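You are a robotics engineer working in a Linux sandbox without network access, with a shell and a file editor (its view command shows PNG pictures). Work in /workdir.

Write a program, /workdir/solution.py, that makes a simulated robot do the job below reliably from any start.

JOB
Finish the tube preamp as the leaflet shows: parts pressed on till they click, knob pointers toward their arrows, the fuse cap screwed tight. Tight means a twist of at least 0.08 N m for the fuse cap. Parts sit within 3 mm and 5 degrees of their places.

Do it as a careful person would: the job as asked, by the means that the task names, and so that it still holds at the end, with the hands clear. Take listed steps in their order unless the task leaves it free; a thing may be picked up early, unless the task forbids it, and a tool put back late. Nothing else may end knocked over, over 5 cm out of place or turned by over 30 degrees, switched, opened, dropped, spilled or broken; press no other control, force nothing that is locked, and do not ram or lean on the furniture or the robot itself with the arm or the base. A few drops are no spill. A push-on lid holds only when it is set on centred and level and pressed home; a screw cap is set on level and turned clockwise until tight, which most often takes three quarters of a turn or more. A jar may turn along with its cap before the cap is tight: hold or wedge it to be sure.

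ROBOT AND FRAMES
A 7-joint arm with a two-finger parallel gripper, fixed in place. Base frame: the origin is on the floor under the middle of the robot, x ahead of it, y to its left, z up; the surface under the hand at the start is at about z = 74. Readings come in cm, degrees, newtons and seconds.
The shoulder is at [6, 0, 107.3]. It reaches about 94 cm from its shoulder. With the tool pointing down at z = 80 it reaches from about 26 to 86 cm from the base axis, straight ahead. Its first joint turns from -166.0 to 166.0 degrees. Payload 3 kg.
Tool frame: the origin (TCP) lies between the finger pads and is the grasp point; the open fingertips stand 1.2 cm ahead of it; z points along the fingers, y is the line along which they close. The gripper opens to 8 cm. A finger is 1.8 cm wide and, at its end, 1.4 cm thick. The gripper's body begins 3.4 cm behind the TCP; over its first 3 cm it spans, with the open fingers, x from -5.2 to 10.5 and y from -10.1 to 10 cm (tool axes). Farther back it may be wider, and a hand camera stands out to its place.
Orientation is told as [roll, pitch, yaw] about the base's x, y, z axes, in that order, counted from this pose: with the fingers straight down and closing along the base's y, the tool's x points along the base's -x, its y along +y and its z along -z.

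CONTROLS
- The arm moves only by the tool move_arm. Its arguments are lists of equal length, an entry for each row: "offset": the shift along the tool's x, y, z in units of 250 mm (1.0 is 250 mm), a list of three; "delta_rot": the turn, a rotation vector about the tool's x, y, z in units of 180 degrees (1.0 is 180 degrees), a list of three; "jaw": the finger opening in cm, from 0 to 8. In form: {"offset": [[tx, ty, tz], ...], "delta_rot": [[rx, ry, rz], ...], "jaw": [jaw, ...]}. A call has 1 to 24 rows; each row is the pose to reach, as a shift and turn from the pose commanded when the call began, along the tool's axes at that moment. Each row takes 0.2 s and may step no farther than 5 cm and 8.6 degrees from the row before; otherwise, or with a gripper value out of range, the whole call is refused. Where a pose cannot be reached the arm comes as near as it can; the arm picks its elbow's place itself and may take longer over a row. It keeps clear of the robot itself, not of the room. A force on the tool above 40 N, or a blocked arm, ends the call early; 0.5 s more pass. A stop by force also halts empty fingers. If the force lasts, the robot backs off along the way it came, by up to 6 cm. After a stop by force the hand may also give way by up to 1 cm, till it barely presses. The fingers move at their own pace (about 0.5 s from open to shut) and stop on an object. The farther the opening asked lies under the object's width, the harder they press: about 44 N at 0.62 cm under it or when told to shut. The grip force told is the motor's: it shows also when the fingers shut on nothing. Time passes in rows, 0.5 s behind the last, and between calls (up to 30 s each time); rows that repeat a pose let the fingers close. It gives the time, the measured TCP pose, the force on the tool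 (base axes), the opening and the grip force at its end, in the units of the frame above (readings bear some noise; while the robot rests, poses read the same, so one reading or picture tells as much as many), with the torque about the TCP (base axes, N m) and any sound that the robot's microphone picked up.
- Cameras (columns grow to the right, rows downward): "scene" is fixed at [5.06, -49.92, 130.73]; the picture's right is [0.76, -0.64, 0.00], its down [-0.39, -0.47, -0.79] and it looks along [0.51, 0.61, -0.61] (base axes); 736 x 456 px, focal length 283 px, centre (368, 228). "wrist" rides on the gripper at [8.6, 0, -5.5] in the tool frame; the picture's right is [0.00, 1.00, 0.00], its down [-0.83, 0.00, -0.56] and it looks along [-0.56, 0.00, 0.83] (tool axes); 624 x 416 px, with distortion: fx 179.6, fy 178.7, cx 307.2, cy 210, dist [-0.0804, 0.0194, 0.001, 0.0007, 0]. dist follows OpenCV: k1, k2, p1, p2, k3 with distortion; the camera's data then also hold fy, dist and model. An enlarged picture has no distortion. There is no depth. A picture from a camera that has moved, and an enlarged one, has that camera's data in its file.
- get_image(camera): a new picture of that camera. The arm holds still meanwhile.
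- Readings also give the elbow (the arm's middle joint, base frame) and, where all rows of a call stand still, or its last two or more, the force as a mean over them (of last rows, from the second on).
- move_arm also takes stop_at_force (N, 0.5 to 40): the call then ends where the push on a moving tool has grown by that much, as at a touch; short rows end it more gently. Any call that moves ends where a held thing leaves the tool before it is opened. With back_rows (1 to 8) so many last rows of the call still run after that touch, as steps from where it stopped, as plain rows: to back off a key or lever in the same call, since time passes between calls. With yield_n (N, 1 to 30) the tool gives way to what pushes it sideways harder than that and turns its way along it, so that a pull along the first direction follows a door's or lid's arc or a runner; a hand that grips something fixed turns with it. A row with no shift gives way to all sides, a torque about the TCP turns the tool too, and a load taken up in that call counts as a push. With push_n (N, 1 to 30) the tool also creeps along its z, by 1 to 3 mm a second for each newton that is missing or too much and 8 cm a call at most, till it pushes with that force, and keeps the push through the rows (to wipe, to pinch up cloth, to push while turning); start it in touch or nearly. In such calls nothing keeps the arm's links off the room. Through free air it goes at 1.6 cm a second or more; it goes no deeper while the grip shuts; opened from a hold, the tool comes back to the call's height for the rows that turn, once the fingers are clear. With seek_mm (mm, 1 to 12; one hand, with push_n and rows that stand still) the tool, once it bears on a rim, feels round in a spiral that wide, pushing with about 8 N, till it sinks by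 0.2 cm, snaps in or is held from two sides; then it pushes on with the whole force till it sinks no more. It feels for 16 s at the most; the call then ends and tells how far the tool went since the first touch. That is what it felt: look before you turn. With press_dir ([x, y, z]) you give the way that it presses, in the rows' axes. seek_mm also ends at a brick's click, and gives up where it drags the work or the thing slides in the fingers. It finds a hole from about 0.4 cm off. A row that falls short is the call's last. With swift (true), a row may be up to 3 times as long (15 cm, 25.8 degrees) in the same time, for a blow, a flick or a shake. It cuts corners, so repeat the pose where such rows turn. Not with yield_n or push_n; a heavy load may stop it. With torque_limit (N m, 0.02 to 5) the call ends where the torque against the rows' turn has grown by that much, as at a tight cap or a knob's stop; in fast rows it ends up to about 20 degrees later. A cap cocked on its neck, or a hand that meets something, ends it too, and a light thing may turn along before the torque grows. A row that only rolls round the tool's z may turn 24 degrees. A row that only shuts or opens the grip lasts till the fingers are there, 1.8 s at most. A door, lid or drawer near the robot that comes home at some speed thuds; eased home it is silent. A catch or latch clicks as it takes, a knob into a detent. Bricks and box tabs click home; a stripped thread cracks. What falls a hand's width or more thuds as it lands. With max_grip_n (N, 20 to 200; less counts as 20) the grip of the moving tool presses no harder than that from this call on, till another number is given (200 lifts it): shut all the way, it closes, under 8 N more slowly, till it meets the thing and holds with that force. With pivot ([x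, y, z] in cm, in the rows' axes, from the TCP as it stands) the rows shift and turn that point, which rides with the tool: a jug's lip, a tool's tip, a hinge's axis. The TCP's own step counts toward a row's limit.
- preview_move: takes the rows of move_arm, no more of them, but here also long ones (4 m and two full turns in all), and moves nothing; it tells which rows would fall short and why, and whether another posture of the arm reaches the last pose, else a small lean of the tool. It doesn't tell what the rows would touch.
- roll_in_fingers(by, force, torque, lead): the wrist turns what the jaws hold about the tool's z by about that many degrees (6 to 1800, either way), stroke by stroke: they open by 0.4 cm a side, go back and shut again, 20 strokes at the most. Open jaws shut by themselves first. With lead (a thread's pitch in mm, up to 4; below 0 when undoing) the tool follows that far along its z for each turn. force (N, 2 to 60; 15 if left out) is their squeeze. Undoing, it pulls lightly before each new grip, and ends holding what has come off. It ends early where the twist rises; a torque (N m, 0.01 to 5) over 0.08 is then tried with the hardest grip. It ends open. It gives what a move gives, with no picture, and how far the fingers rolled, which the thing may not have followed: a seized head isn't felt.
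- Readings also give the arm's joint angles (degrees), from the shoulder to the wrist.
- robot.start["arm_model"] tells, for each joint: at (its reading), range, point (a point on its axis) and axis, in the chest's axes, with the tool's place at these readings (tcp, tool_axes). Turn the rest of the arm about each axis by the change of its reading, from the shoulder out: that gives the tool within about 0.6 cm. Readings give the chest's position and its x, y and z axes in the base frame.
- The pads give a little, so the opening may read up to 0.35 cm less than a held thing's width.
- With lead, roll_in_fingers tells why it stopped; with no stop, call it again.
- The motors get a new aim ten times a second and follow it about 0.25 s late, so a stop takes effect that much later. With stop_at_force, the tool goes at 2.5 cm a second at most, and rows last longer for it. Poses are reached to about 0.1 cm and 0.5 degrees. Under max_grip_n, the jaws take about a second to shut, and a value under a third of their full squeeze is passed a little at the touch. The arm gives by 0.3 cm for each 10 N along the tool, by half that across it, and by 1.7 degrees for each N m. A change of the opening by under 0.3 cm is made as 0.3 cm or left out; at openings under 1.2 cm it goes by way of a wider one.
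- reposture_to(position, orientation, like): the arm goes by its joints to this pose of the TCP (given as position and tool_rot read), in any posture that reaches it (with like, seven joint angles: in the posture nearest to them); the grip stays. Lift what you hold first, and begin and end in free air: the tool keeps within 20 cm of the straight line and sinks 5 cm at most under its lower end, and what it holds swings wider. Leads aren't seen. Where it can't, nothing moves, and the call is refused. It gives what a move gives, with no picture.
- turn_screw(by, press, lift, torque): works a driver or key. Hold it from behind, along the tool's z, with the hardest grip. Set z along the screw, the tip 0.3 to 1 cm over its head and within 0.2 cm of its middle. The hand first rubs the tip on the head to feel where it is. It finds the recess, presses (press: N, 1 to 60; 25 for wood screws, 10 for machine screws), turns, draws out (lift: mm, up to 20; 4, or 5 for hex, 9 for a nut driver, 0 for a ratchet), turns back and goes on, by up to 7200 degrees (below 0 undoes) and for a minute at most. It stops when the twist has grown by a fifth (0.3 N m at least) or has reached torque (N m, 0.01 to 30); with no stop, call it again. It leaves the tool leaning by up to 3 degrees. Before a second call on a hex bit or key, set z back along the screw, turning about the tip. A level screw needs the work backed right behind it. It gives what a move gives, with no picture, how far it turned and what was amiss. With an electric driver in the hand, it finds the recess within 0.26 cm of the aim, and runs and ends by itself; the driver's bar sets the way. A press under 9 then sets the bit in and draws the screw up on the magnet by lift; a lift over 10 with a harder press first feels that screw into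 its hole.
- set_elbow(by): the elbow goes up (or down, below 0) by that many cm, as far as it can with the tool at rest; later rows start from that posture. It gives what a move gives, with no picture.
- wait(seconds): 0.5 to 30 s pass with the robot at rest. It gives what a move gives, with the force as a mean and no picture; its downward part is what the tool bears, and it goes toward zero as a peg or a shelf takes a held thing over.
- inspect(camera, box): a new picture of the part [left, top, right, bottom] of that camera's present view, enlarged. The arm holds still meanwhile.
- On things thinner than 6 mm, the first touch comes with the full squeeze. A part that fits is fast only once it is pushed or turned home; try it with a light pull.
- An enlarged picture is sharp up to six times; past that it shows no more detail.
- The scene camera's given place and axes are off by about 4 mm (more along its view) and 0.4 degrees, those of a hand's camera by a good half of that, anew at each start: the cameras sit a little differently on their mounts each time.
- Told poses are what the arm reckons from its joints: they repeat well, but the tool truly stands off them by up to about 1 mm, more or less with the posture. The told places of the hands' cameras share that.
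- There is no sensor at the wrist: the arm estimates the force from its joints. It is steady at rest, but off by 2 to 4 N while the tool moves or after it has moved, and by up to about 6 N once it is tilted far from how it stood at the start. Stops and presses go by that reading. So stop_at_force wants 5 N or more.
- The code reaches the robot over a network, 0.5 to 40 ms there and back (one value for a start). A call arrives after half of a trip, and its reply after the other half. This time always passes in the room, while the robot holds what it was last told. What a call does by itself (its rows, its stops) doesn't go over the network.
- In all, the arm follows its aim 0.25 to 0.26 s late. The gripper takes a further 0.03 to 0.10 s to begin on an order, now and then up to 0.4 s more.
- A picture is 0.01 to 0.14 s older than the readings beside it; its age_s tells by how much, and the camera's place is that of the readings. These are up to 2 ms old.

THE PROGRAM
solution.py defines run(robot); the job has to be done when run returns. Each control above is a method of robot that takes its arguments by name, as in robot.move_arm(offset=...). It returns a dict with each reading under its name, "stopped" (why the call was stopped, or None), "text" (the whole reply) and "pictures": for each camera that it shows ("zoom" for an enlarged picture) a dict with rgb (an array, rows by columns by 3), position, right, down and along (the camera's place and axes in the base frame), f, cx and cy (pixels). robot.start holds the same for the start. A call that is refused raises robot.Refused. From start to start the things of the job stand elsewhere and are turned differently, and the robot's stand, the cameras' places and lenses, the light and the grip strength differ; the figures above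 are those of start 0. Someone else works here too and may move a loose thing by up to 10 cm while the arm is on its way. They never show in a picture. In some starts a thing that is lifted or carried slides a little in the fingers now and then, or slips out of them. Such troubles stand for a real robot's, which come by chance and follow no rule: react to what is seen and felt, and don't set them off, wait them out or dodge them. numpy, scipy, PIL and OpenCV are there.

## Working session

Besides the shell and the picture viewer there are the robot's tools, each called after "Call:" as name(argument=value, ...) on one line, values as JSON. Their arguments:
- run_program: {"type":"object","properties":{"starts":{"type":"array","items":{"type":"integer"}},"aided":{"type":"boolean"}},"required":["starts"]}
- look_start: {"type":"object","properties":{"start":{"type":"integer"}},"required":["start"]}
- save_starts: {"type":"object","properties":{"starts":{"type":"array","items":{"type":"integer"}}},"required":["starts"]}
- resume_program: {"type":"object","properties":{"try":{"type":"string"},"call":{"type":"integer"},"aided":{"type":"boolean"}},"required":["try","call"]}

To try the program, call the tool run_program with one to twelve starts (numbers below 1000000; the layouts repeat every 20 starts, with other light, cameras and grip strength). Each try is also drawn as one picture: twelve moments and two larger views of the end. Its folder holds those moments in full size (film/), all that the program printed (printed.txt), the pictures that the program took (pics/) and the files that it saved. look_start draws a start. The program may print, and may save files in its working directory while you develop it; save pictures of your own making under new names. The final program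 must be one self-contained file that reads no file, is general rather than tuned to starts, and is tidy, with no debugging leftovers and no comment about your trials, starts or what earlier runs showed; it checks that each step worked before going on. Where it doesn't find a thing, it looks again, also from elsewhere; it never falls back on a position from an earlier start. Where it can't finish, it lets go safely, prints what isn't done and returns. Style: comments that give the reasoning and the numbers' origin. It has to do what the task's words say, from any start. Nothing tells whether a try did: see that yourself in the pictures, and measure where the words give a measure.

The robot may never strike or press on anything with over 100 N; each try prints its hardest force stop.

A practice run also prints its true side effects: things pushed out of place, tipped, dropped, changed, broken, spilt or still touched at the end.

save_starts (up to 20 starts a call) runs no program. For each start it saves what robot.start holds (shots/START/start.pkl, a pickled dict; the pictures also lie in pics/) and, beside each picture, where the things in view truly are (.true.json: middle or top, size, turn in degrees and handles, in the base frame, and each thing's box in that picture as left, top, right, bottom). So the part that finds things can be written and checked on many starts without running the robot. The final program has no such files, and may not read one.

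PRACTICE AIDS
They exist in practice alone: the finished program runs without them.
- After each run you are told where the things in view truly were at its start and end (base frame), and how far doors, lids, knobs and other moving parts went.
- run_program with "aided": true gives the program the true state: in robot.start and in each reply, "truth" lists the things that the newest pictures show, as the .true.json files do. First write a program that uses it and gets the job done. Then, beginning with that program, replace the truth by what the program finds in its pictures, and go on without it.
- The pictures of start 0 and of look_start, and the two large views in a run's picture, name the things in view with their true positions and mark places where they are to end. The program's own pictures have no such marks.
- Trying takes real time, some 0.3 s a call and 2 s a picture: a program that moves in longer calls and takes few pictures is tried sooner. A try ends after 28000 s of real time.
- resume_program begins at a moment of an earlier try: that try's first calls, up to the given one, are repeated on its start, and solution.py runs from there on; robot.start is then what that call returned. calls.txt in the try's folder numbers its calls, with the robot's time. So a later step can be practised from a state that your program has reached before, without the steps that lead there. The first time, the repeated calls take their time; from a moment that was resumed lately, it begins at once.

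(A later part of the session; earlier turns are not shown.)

```bash
cd /workdir; ls -la . src dev runs
```

```text
.:
total 100
drwxr-xr-x  8 agent agent  4096 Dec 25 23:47 .
drwxr-xr-x 22 root  root   4096 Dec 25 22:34 ..
drwxr-xr-x  2 agent agent  4096 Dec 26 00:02 dev
drwxr-xr-x  2 agent agent  4096 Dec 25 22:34 pics
drwxr-xr-x 36 agent agent  4096 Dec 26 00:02 runs
drwxr-xr-x 22 agent agent  4096 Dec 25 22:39 shots
-rw-r--r--  1 agent agent 59004 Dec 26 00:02 solution.py
drwxr-xr-x  2 agent agent  4096 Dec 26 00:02 src
drwxr-xr-x  3 agent agent  4096 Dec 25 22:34 start0

dev:
total 124
drwxr-xr-x 2 agent agent  4096 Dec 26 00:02 .
drwxr-xr-x 8 agent agent  4096 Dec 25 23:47 ..
-rw-r--r-- 1 agent agent  1885 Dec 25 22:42 base.py
-rw-r--r-- 1 agent agent   248 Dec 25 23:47 build.py
-rw-r--r-- 1 agent agent   927 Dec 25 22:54 data.py
-rw-r--r-- 1 agent agent  6016 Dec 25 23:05 exp1.py
-rw-r--r-- 1 agent agent  6402 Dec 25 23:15 exp2.py
-rw-r--r-- 1 agent agent 14707 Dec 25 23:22 exphead.py
-rw-r--r-- 1 agent agent 16488 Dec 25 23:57 fixtures.pkl
-rw-r--r-- 1 agent agent  1347 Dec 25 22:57 joint.py
-rw-r--r-- 1 agent agent  3260 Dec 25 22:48 kin.py
-rw-r--r-- 1 agent agent  1777 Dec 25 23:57 lib.py
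-rw-r--r-- 1 agent agent   518 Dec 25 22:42 mont.py
-rw-r--r-- 1 agent agent  2162 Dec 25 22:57 mounts.pkl
-rw-r--r-- 1 agent agent  2859 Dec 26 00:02 run_survey.py
-rw-r--r-- 1 agent agent  1692 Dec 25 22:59 sor0.py
-rw-r--r-- 1 agent agent  4142 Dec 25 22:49 survey.py
-rw-r--r-- 1 agent agent  6842 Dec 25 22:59 tubes.pkl
-rw-r--r-- 1 agent agent  4781 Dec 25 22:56 vis0.py

runs:
total 144
drwxr-xr-x 36 agent agent 4096 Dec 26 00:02 .
drwxr-xr-x  8 agent agent 4096 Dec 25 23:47 ..
drwxr-xr-x  3 agent agent 4096 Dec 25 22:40 002_start4
drwxr-xr-x  4 agent agent 4096 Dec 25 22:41 003_start2
drwxr-xr-x  4 agent agent 4096 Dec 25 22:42 004_start2
drwxr-xr-x  4 agent agent 4096 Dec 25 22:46 005_start3
drwxr-xr-x  4 agent agent 4096 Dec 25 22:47 006_start3
drwxr-xr-x  4 agent agent 4096 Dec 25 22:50 007_start0
drwxr-xr-x  4 agent agent 4096 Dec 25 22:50 007_start1
drwxr-xr-x  4 agent agent 4096 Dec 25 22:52 008_start10
drwxr-xr-x  4 agent agent 4096 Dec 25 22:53 008_start11
drwxr-xr-x  4 agent agent 4096 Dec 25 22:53 008_start12
drwxr-xr-x  4 agent agent 4096 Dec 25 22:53 008_start13
drwxr-xr-x  4 agent agent 4096 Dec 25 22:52 008_start2
drwxr-xr-x  4 agent agent 4096 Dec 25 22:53 008_start3
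drwxr-xr-x  4 agent agent 4096 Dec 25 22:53 008_start4
drwxr-xr-x  4 agent agent 4096 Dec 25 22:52 008_start5
drwxr-xr-x  4 agent agent 4096 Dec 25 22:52 008_start6
drwxr-xr-x  4 agent agent 4096 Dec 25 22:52 008_start7
drwxr-xr-x  4 agent agent 4096 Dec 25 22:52 008_start8
drwxr-xr-x  4 agent agent 4096 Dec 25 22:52 008_start9
drwxr-xr-x  4 agent agent 4096 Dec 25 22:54 009_start14
drwxr-xr-x  4 agent agent 4096 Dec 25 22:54 009_start15
drwxr-xr-x  4 agent agent 4096 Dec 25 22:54 009_start16
drwxr-xr-x  4 agent agent 4096 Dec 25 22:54 009_start17
drwxr-xr-x  4 agent agent 4096 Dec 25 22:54 009_start18
drwxr-xr-x  4 agent agent 4096 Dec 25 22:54 009_start19
drwxr-xr-x  4 agent agent 4096 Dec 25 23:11 010_start3
drwxr-xr-x  4 agent agent 4096 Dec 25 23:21 011_start3
drwxr-xr-x  3 agent agent 4096 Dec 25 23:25 012_start3
drwxr-xr-x  3 agent agent 4096 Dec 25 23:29 013_start3
drwxr-xr-x  3 agent agent 4096 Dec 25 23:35 014_start3
drwxr-xr-x  4 agent agent 4096 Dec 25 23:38 015_start3
drwxr-xr-x  4 agent agent 4096 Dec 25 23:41 016_start3
drwxr-xr-x  4 agent agent 4096 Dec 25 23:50 017_start3
drwxr-xr-x  4 agent agent 4096 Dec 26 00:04 018_start1

src:
total 80
drwxr-xr-x 2 agent agent  4096 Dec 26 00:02 .
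drwxr-xr-x 8 agent agent  4096 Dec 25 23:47 ..
-rw-r--r-- 1 agent agent  5978 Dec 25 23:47 10_geometry.py
-rw-r--r-- 1 agent agent  8657 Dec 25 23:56 20_vision.py
-rw-r--r-- 1 agent agent 10863 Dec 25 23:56 30_shapes.py
-rw-r--r-- 1 agent agent 10412 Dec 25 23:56 40_finding.py
-rw-r--r-- 1 agent agent 10051 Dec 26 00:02 50_arm.py
-rw-r--r-- 1 agent agent  5828 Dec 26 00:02 60_planning.py
-rw-r--r-- 1 agent agent  4342 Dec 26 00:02 70_looking.py
```

```bash
cd /workdir; cat src/10_geometry.py src/20_vision.py
```

```text
"""Finishes the tube preamp in the leaflet's order.

The wrist camera finds the chassis, the trays and the parts by fitting their outlines to its
pictures. A planner picks grips that clear everything found. Parts that lie on their side are
first stood up on the mat; each is then taken from above, measured in the fingers, set into
its socket and pressed till it clicks.

Lengths are in cm, angles in degrees, forces in N. A pose is a 4 x 4 matrix.
"""
from dataclasses import dataclass

import cv2
import numpy as np
from scipy.spatial.transform import Rotation

# ---------------------------------------------------------------------------------------------
# Geometry
# ---------------------------------------------------------------------------------------------

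X, Y, Z = np.eye(3)
DOWN = np.diag([-1.0, 1.0, -1.0])  # the tool's axes at roll = pitch = yaw = 0


def length(v):
    return np.linalg.norm(v, axis=-1)


def unit(v):
    return v / np.maximum(length(v), 1e-9)[..., None]


def wrap(angle):
    return (angle + 180) % 360 - 180


def spin(axis, angle):
    """Rotation matrices about an axis, for one angle or an array of them."""
    vectors = np.asarray(angle, float)[..., None] * axis
    matrices = Rotation.from_rotvec(vectors.reshape(-1, 3), degrees=True).as_matrix()
    return matrices.reshape(vectors.shape + (3,))


def pose(rotation=np.eye(3), place=(0, 0, 0)):
    """Poses from rotations and places, which are broadcast against each other."""
    shape = np.broadcast_shapes(np.shape(rotation)[:-2], np.shape(place)[:-1])
    out = np.tile(np.eye(4), shape + (1, 1))
    out[..., :3, :3], out[..., :3, 3] = rotation, place
    return out


def shifted(poses, by):
    return pose(poses[..., :3, :3], poses[..., :3, 3] + by)


def carry(poses, points):
    """Points (n x 3) given in the poses' frames, in the frame that the poses are given in."""
    return points @ np.swapaxes(poses[..., :3, :3], -1, -2) + poses[..., None, :3, 3]


def point_of(poses, point):
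    return poses[..., :3, :3] @ np.asarray(point, float) + poses[..., :3, 3]


def turn_between(start, end):
    """The rotation vectors, in the start's axes, that lead from one pose to others."""
    change = np.swapaxes(start[..., :3, :3], -1, -2) @ end[..., :3, :3]
    return Rotation.from_matrix(change).as_rotvec(degrees=True)


def yaw_of(frame):
    return np.degrees(np.arctan2(frame[1, 0], frame[0, 0]))


def swing(start, end):
    """The shortest rotation that takes one unit vector to another."""
    axis = np.cross(start, end)
    if length(axis) < 1e-6:
        axis = np.cross(start, X if abs(start[0]) < 0.9 else Y)
    return spin(unit(axis), np.degrees(np.arccos(np.clip(start @ end, -1, 1))))


def grid(*axes):
    """Every combination of the given values, one to a row."""
    return np.stack(np.meshgrid(*axes, indexing="ij"), -1).reshape(-1, len(axes)).astype(float)


@dataclass
class Solid:
    """A box, or the cylinder along z that fits into it, about the origin of its frame."""
    frame: np.ndarray
    half: np.ndarray
    is_round: bool = False

    def at(self, frame):
        return Solid(frame @ self.frame, self.half, self.is_round)

    def distance(self, points):
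        """The signed distance of points from the surface."""
        local = np.abs((points - self.frame[:3, 3]) @ self.frame[:3, :3])
        x, y, z = np.moveaxis(local, -1, 0)
        if self.is_round:
            over = [np.hypot(x, y) - self.half[0], z - self.half[2]]
        else:
            over = [x - self.half[0], y - self.half[1], z - self.half[2]]
        outside = np.sqrt(sum(np.maximum(d, 0) ** 2 for d in over))
        return outside + np.minimum(np.maximum.reduce(over), 0)

    def skin(self, spacing):
        """Points on the surface, about `spacing` apart."""
        counts = np.ceil(2 * self.half / spacing).astype(int) + 1
        cube = grid(*[np.linspace(-1, 1, n) for n in counts])
        cube = cube[np.abs(cube).max(1) == 1]
        if self.is_round:
            cube[:, :2] = unit(cube[:, :2]) * np.abs(cube[:, :2]).max(1, keepdims=True)
        return carry(self.frame, cube * self.half)

    def hides(self, points, eye):
        """Whether the lines of sight from the points to the eye pass through this solid.

        The first 0.1 of each line is left out, so that an edge is not hidden by its own body.
        """
        start = (points - self.frame[:3, 3]) @ self.frame[:3, :3]
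        way = (eye - points) @ self.frame[:3, :3] + 1e-9
        cuts = np.array([-self.half - start, self.half - start]) / way
        enter = np.maximum(cuts.min(0).max(1), 0.1 / length(way))
        leave = np.minimum(cuts.max(0).min(1), 1)
        if not self.is_round:
            return enter < leave
        nearest = -(start[:, :2] * way[:, :2]).sum(1) / (way[:, :2] ** 2).sum(1)
        nearest = start + np.clip(nearest, enter, leave)[:, None] * way
        return (enter < leave) & (length(nearest[:, :2]) < self.half[0])


def box(x, y, z):
    """The box between the given bounds."""
    low, high = np.array([x, y, z], float).T
    return Solid(pose(place=(low + high) / 2), (high - low) / 2)


def post(x, y, radius, z):
    """An upright cylinder between the bounds z."""
    half = np.array([radius, radius, (z[1] - z[0]) / 2])
    return Solid(pose(place=(x, y, (z[0] + z[1]) / 2)), half, True)


def clearance(solids, points, enough):
    """The least distance from the solids of each group of points (the last axis but one).

    Distances are followed only up to `enough`, which lets far groups be skipped.
    """
    groups = points.reshape((-1,) + points.shape[-2:])
    middles = groups.mean(1)
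    radii = length(groups - middles[:, None]).max(1)
    least = np.full(len(groups), float(enough))
    for solid in solids:
        near = solid.distance(middles) - radii < least
        if near.any():
            least[near] = np.minimum(least[near], solid.distance(groups[near]).min(1))
    return least.reshape(points.shape[:-2])
# ---------------------------------------------------------------------------------------------
# Fitting outlines to pictures
# ---------------------------------------------------------------------------------------------

# An outline is an array with a row for each point: place (3), tangent (3), style, weight.
# The style says what a picture shows there: any step in colour, a step that is lighter on the
# left or on the right of the tangent, or a thin light line.
STEP, LIGHT_LEFT, LIGHT_RIGHT, STROKE = 0, 1, -1, 2

FAINT = 0.025  # a step in tone that counts half: about three times the cameras' grain

# How far the wrist camera may sit off its told place (cm) and axes (degrees), by the manual.
MOUNT_SPREAD = np.array([0.12, 0.12, 0.3, 0.15, 0.15, 0.15])


def ring(x, y, z, radius, style=STEP, count=24):
    out = spin(Z, np.arange(count) * 360 / count)[:, :, 0]
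    return np.c_[[x, y, z] + radius * out, np.cross(Z, out), np.full(count, style), np.ones(count)]


def line(start, end, style=STEP, count=12):
    way = np.subtract(end, start, dtype=float)
    points = start + (np.arange(count)[:, None] + 0.5) / count * way
    return np.c_[points, np.tile(unit(way), (count, 1)), np.full(count, style), np.ones(count)]


def rectangle(x, y, z, style=STEP, inset=0.0):
    """A level rectangle, run anticlockwise, without the `inset` next to each corner."""
    corners = np.array([[x[0], y[0], z], [x[1], y[0], z], [x[1], y[1], z], [x[0], y[1], z]])
    return np.vstack([line(a + inset * unit(b - a), b - inset * unit(b - a), style, 16)
                      for a, b in zip(corners, np.roll(corners, -1, 0))])


class View:
    """A picture without distortion, and where it was taken from.

    `mount` corrects the camera's told place and axes; all wrist views share one such array.
    `hand` holds the solids of the robot's own hand, which hide what lies behind them.
    `light` is the factor by which the light and the camera tint each channel's tone.
    """

    def __init__(self, picture, mount, hand=(), light=1.0):
        # The square root evens out the grain between dark and light places.
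        tone = np.sqrt(picture["rgb"].astype(np.float32) / 255)
        self.tone = cv2.GaussianBlur(tone, (0, 0), 0.9)
        self.told_eye = np.array(picture["position"], float)
        self.told_axes = Rotation.from_matrix(
            [picture["right"], picture["down"], picture["along"]]).as_matrix()
        self.focal = picture["f"]
        self.centre = np.array([picture["cx"], picture["cy"]]) - 0.5  # told from pixel corners
        self.mount, self.hand, self.light = mount, list(hand), light

    @property
    def eye(self):
        return self.told_eye + self.mount[:3] @ self.told_axes

    @property
    def axes(self):
        return Rotation.from_rotvec(self.mount[3:], degrees=True).as_matrix() @ self.told_axes

    def project(self, points):
        seen = (points - self.eye) @ self.axes.T
        return self.centre + self.focal * seen[..., :2] / np.maximum(seen[..., 2:], 0.1)

    def contains(self, pixels):
        height, width = self.tone.shape[:2]
        return ((pixels > 2) & (pixels < (width - 3, height - 3))).all(-1)

    def shows(self, points, solids=()):
        """Whether the points are in the picture, and hidden neither by solids nor the hand."""
        shown, eye = self.contains(self.project(points)), self.eye
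        for solid in [*solids, *self.hand]:
            shown &= ~solid.hides(points, eye)
        return shown

    def sample(self, pixels, image=None):
        """The tone, or another image of the same size, at any array of pixel places."""
        image = self.tone if image is None else image
        flat = pixels.reshape(-1, 2).astype(np.float32)
        rows = np.resize(flat, (len(flat) // 1024 + 1, 1024, 2))  # remap wants a modest 2-D map
        values = cv2.remap(image, rows, None, cv2.INTER_LINEAR, borderMode=cv2.BORDER_REPLICATE)
        return values.reshape(rows.size // 2, -1)[:len(flat)].reshape(pixels.shape[:-1] + (-1,))

    def edges_near(self, outline, reach):
        """Looks across the outline for the nearest clear edge, within about `reach` cm.

        Returns the normals in the picture, how far along them the edges lie, how well each
        counts (0 to 1), and the reach in pixels.
        """
        points, style = outline[:, :3], outline[:, 6:7]
        pixels = self.project(points)
        tangent = unit(self.project(points + 0.01 * outline[:, 3:6]) - pixels)
        normal = tangent[:, ::-1] * (1, -1)
        width = max(reach * self.focal / np.median(length(points - self.eye)), 0.9)
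        steps = np.arange(-int(2.5 * width) - 3, int(2.5 * width) + 4.0)
        across = pixels[:, None] + steps[:, None] * normal[:, None]
        strip = sum(self.sample(across + k * tangent[:, None]) for k in (-1.5, 0, 1.5)) / 3
        rise = strip[:, 3:-1] - strip[:, 1:-3]
        ridge = (2 * strip[:, 2:-2] - strip[:, 4:] - strip[:, :-4]).mean(2)
        signed = np.maximum(np.where(style == STROKE, ridge, style * rise.mean(2)), 0)
        strength = np.where(style == STEP, np.sqrt((rise ** 2).mean(2)), signed)
        before, here, after = strength[:, :-2], strength[:, 1:-1], strength[:, 2:]
        bend = np.minimum(before - 2 * here + after, -1e-9)
        offset = steps[3:-3] + np.clip((before - after) / (2 * bend), -0.5, 0.5)
        worth = ((here >= before) & (here > after)) * here ** 2 / (here ** 2 + FAINT ** 2)
        worth = worth * np.exp(-(offset / width) ** 2 / 2)
        best = np.arange(len(worth)), worth.argmax(1)
        return normal, offset[best], worth[best], width


def visible_outline(shape, frame, view, solids):
    """The outline of a shape at a pose, as far as the view can show it."""
    rows = shape.outline(point_of(np.linalg.inv(frame), view.eye))
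    rows = np.c_[carry(frame, rows[:, :3]), rows[:, 3:6] @ frame[:3, :3].T, rows[:, 6:]]
    return rows[view.shows(rows[:, :3], solids)]


def fit(shape, frame, views, spread, reaches, solids=(), about=None, calibrate=False):
    """Moves a shape till its outline lies on the views' edges (Gauss-Newton with a prior).

    `spread` is how far it may be off in shift and turn, along and about the axes of the pose
    `about` (the base's axes at the shape's middle, if left out). There is a round for each of
    the shrinking `reaches`. With `calibrate`, the camera's mount is corrected as well.
    Returns the pose, and the share of the outline that met an edge in the last round.
    """
    about = pose(place=point_of(frame, shape.middle)) if about is None else about
    pivot, axes = about[:3, 3], about[:3, :3]
    stiffness = np.r_[spread, MOUNT_SPREAD * calibrate + 1e-6] ** -2.0
    moved, first_mount = np.zeros(6), views[0].mount.copy()
    for reach in reaches:
        matrix = np.diag(stiffness)
        pull = -stiffness * np.r_[moved, views[0].mount - first_mount]
        met = total = 0.0
        for view in views:
            rows = visible_outline(shape, frame, view, solids)
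            if len(rows) == 0:
                continue
            normal, offset, worth, width = view.edges_near(rows, reach)
            seen = (rows[:, :3] - view.eye) @ view.axes.T
            # The pixels that each point moves along its normal for a cm, in the camera's axes.
            slope = np.c_[normal, -(normal * seen[:, :2]).sum(1) / seen[:, 2]]
            slope *= view.focal / seen[:, 2:]
            shift = slope @ view.axes
            turn = np.radians(np.cross(rows[:, :3] - pivot, shift))
            jacobian = np.c_[shift @ axes, turn @ axes, -slope, np.radians(np.cross(seen, slope))]
            weighted = jacobian.T * worth * rows[:, 7] / width ** 2
            matrix += weighted @ jacobian
            pull += weighted @ offset
            met, total = met + worth @ rows[:, 7], total + rows[:, 7].sum()
        step = np.linalg.solve(matrix, pull)
        moved += step[:6]
        rotation = Rotation.from_rotvec(axes @ step[3:6], degrees=True).as_matrix()
        frame = pose(rotation, pivot + axes @ step[:3] - rotation @ pivot) @ frame
        pivot = pivot + axes @ step[:3]
        if calibrate:
            views[0].mount += step[6:]
    # A shape of which next to nothing shows has not been found.
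    return frame, met / max(total, 25)


def plan_view(views, points):
    """The mean tone that the views show at points, and whether any of them shows each."""
    total, count = 0.0, 0.0
    for view in views:
        shown = view.shows(points)[:, None]
        total, count = total + shown * view.sample(view.project(points)), count + shown
    return total / np.maximum(count, 1), count[:, 0] > 0
```

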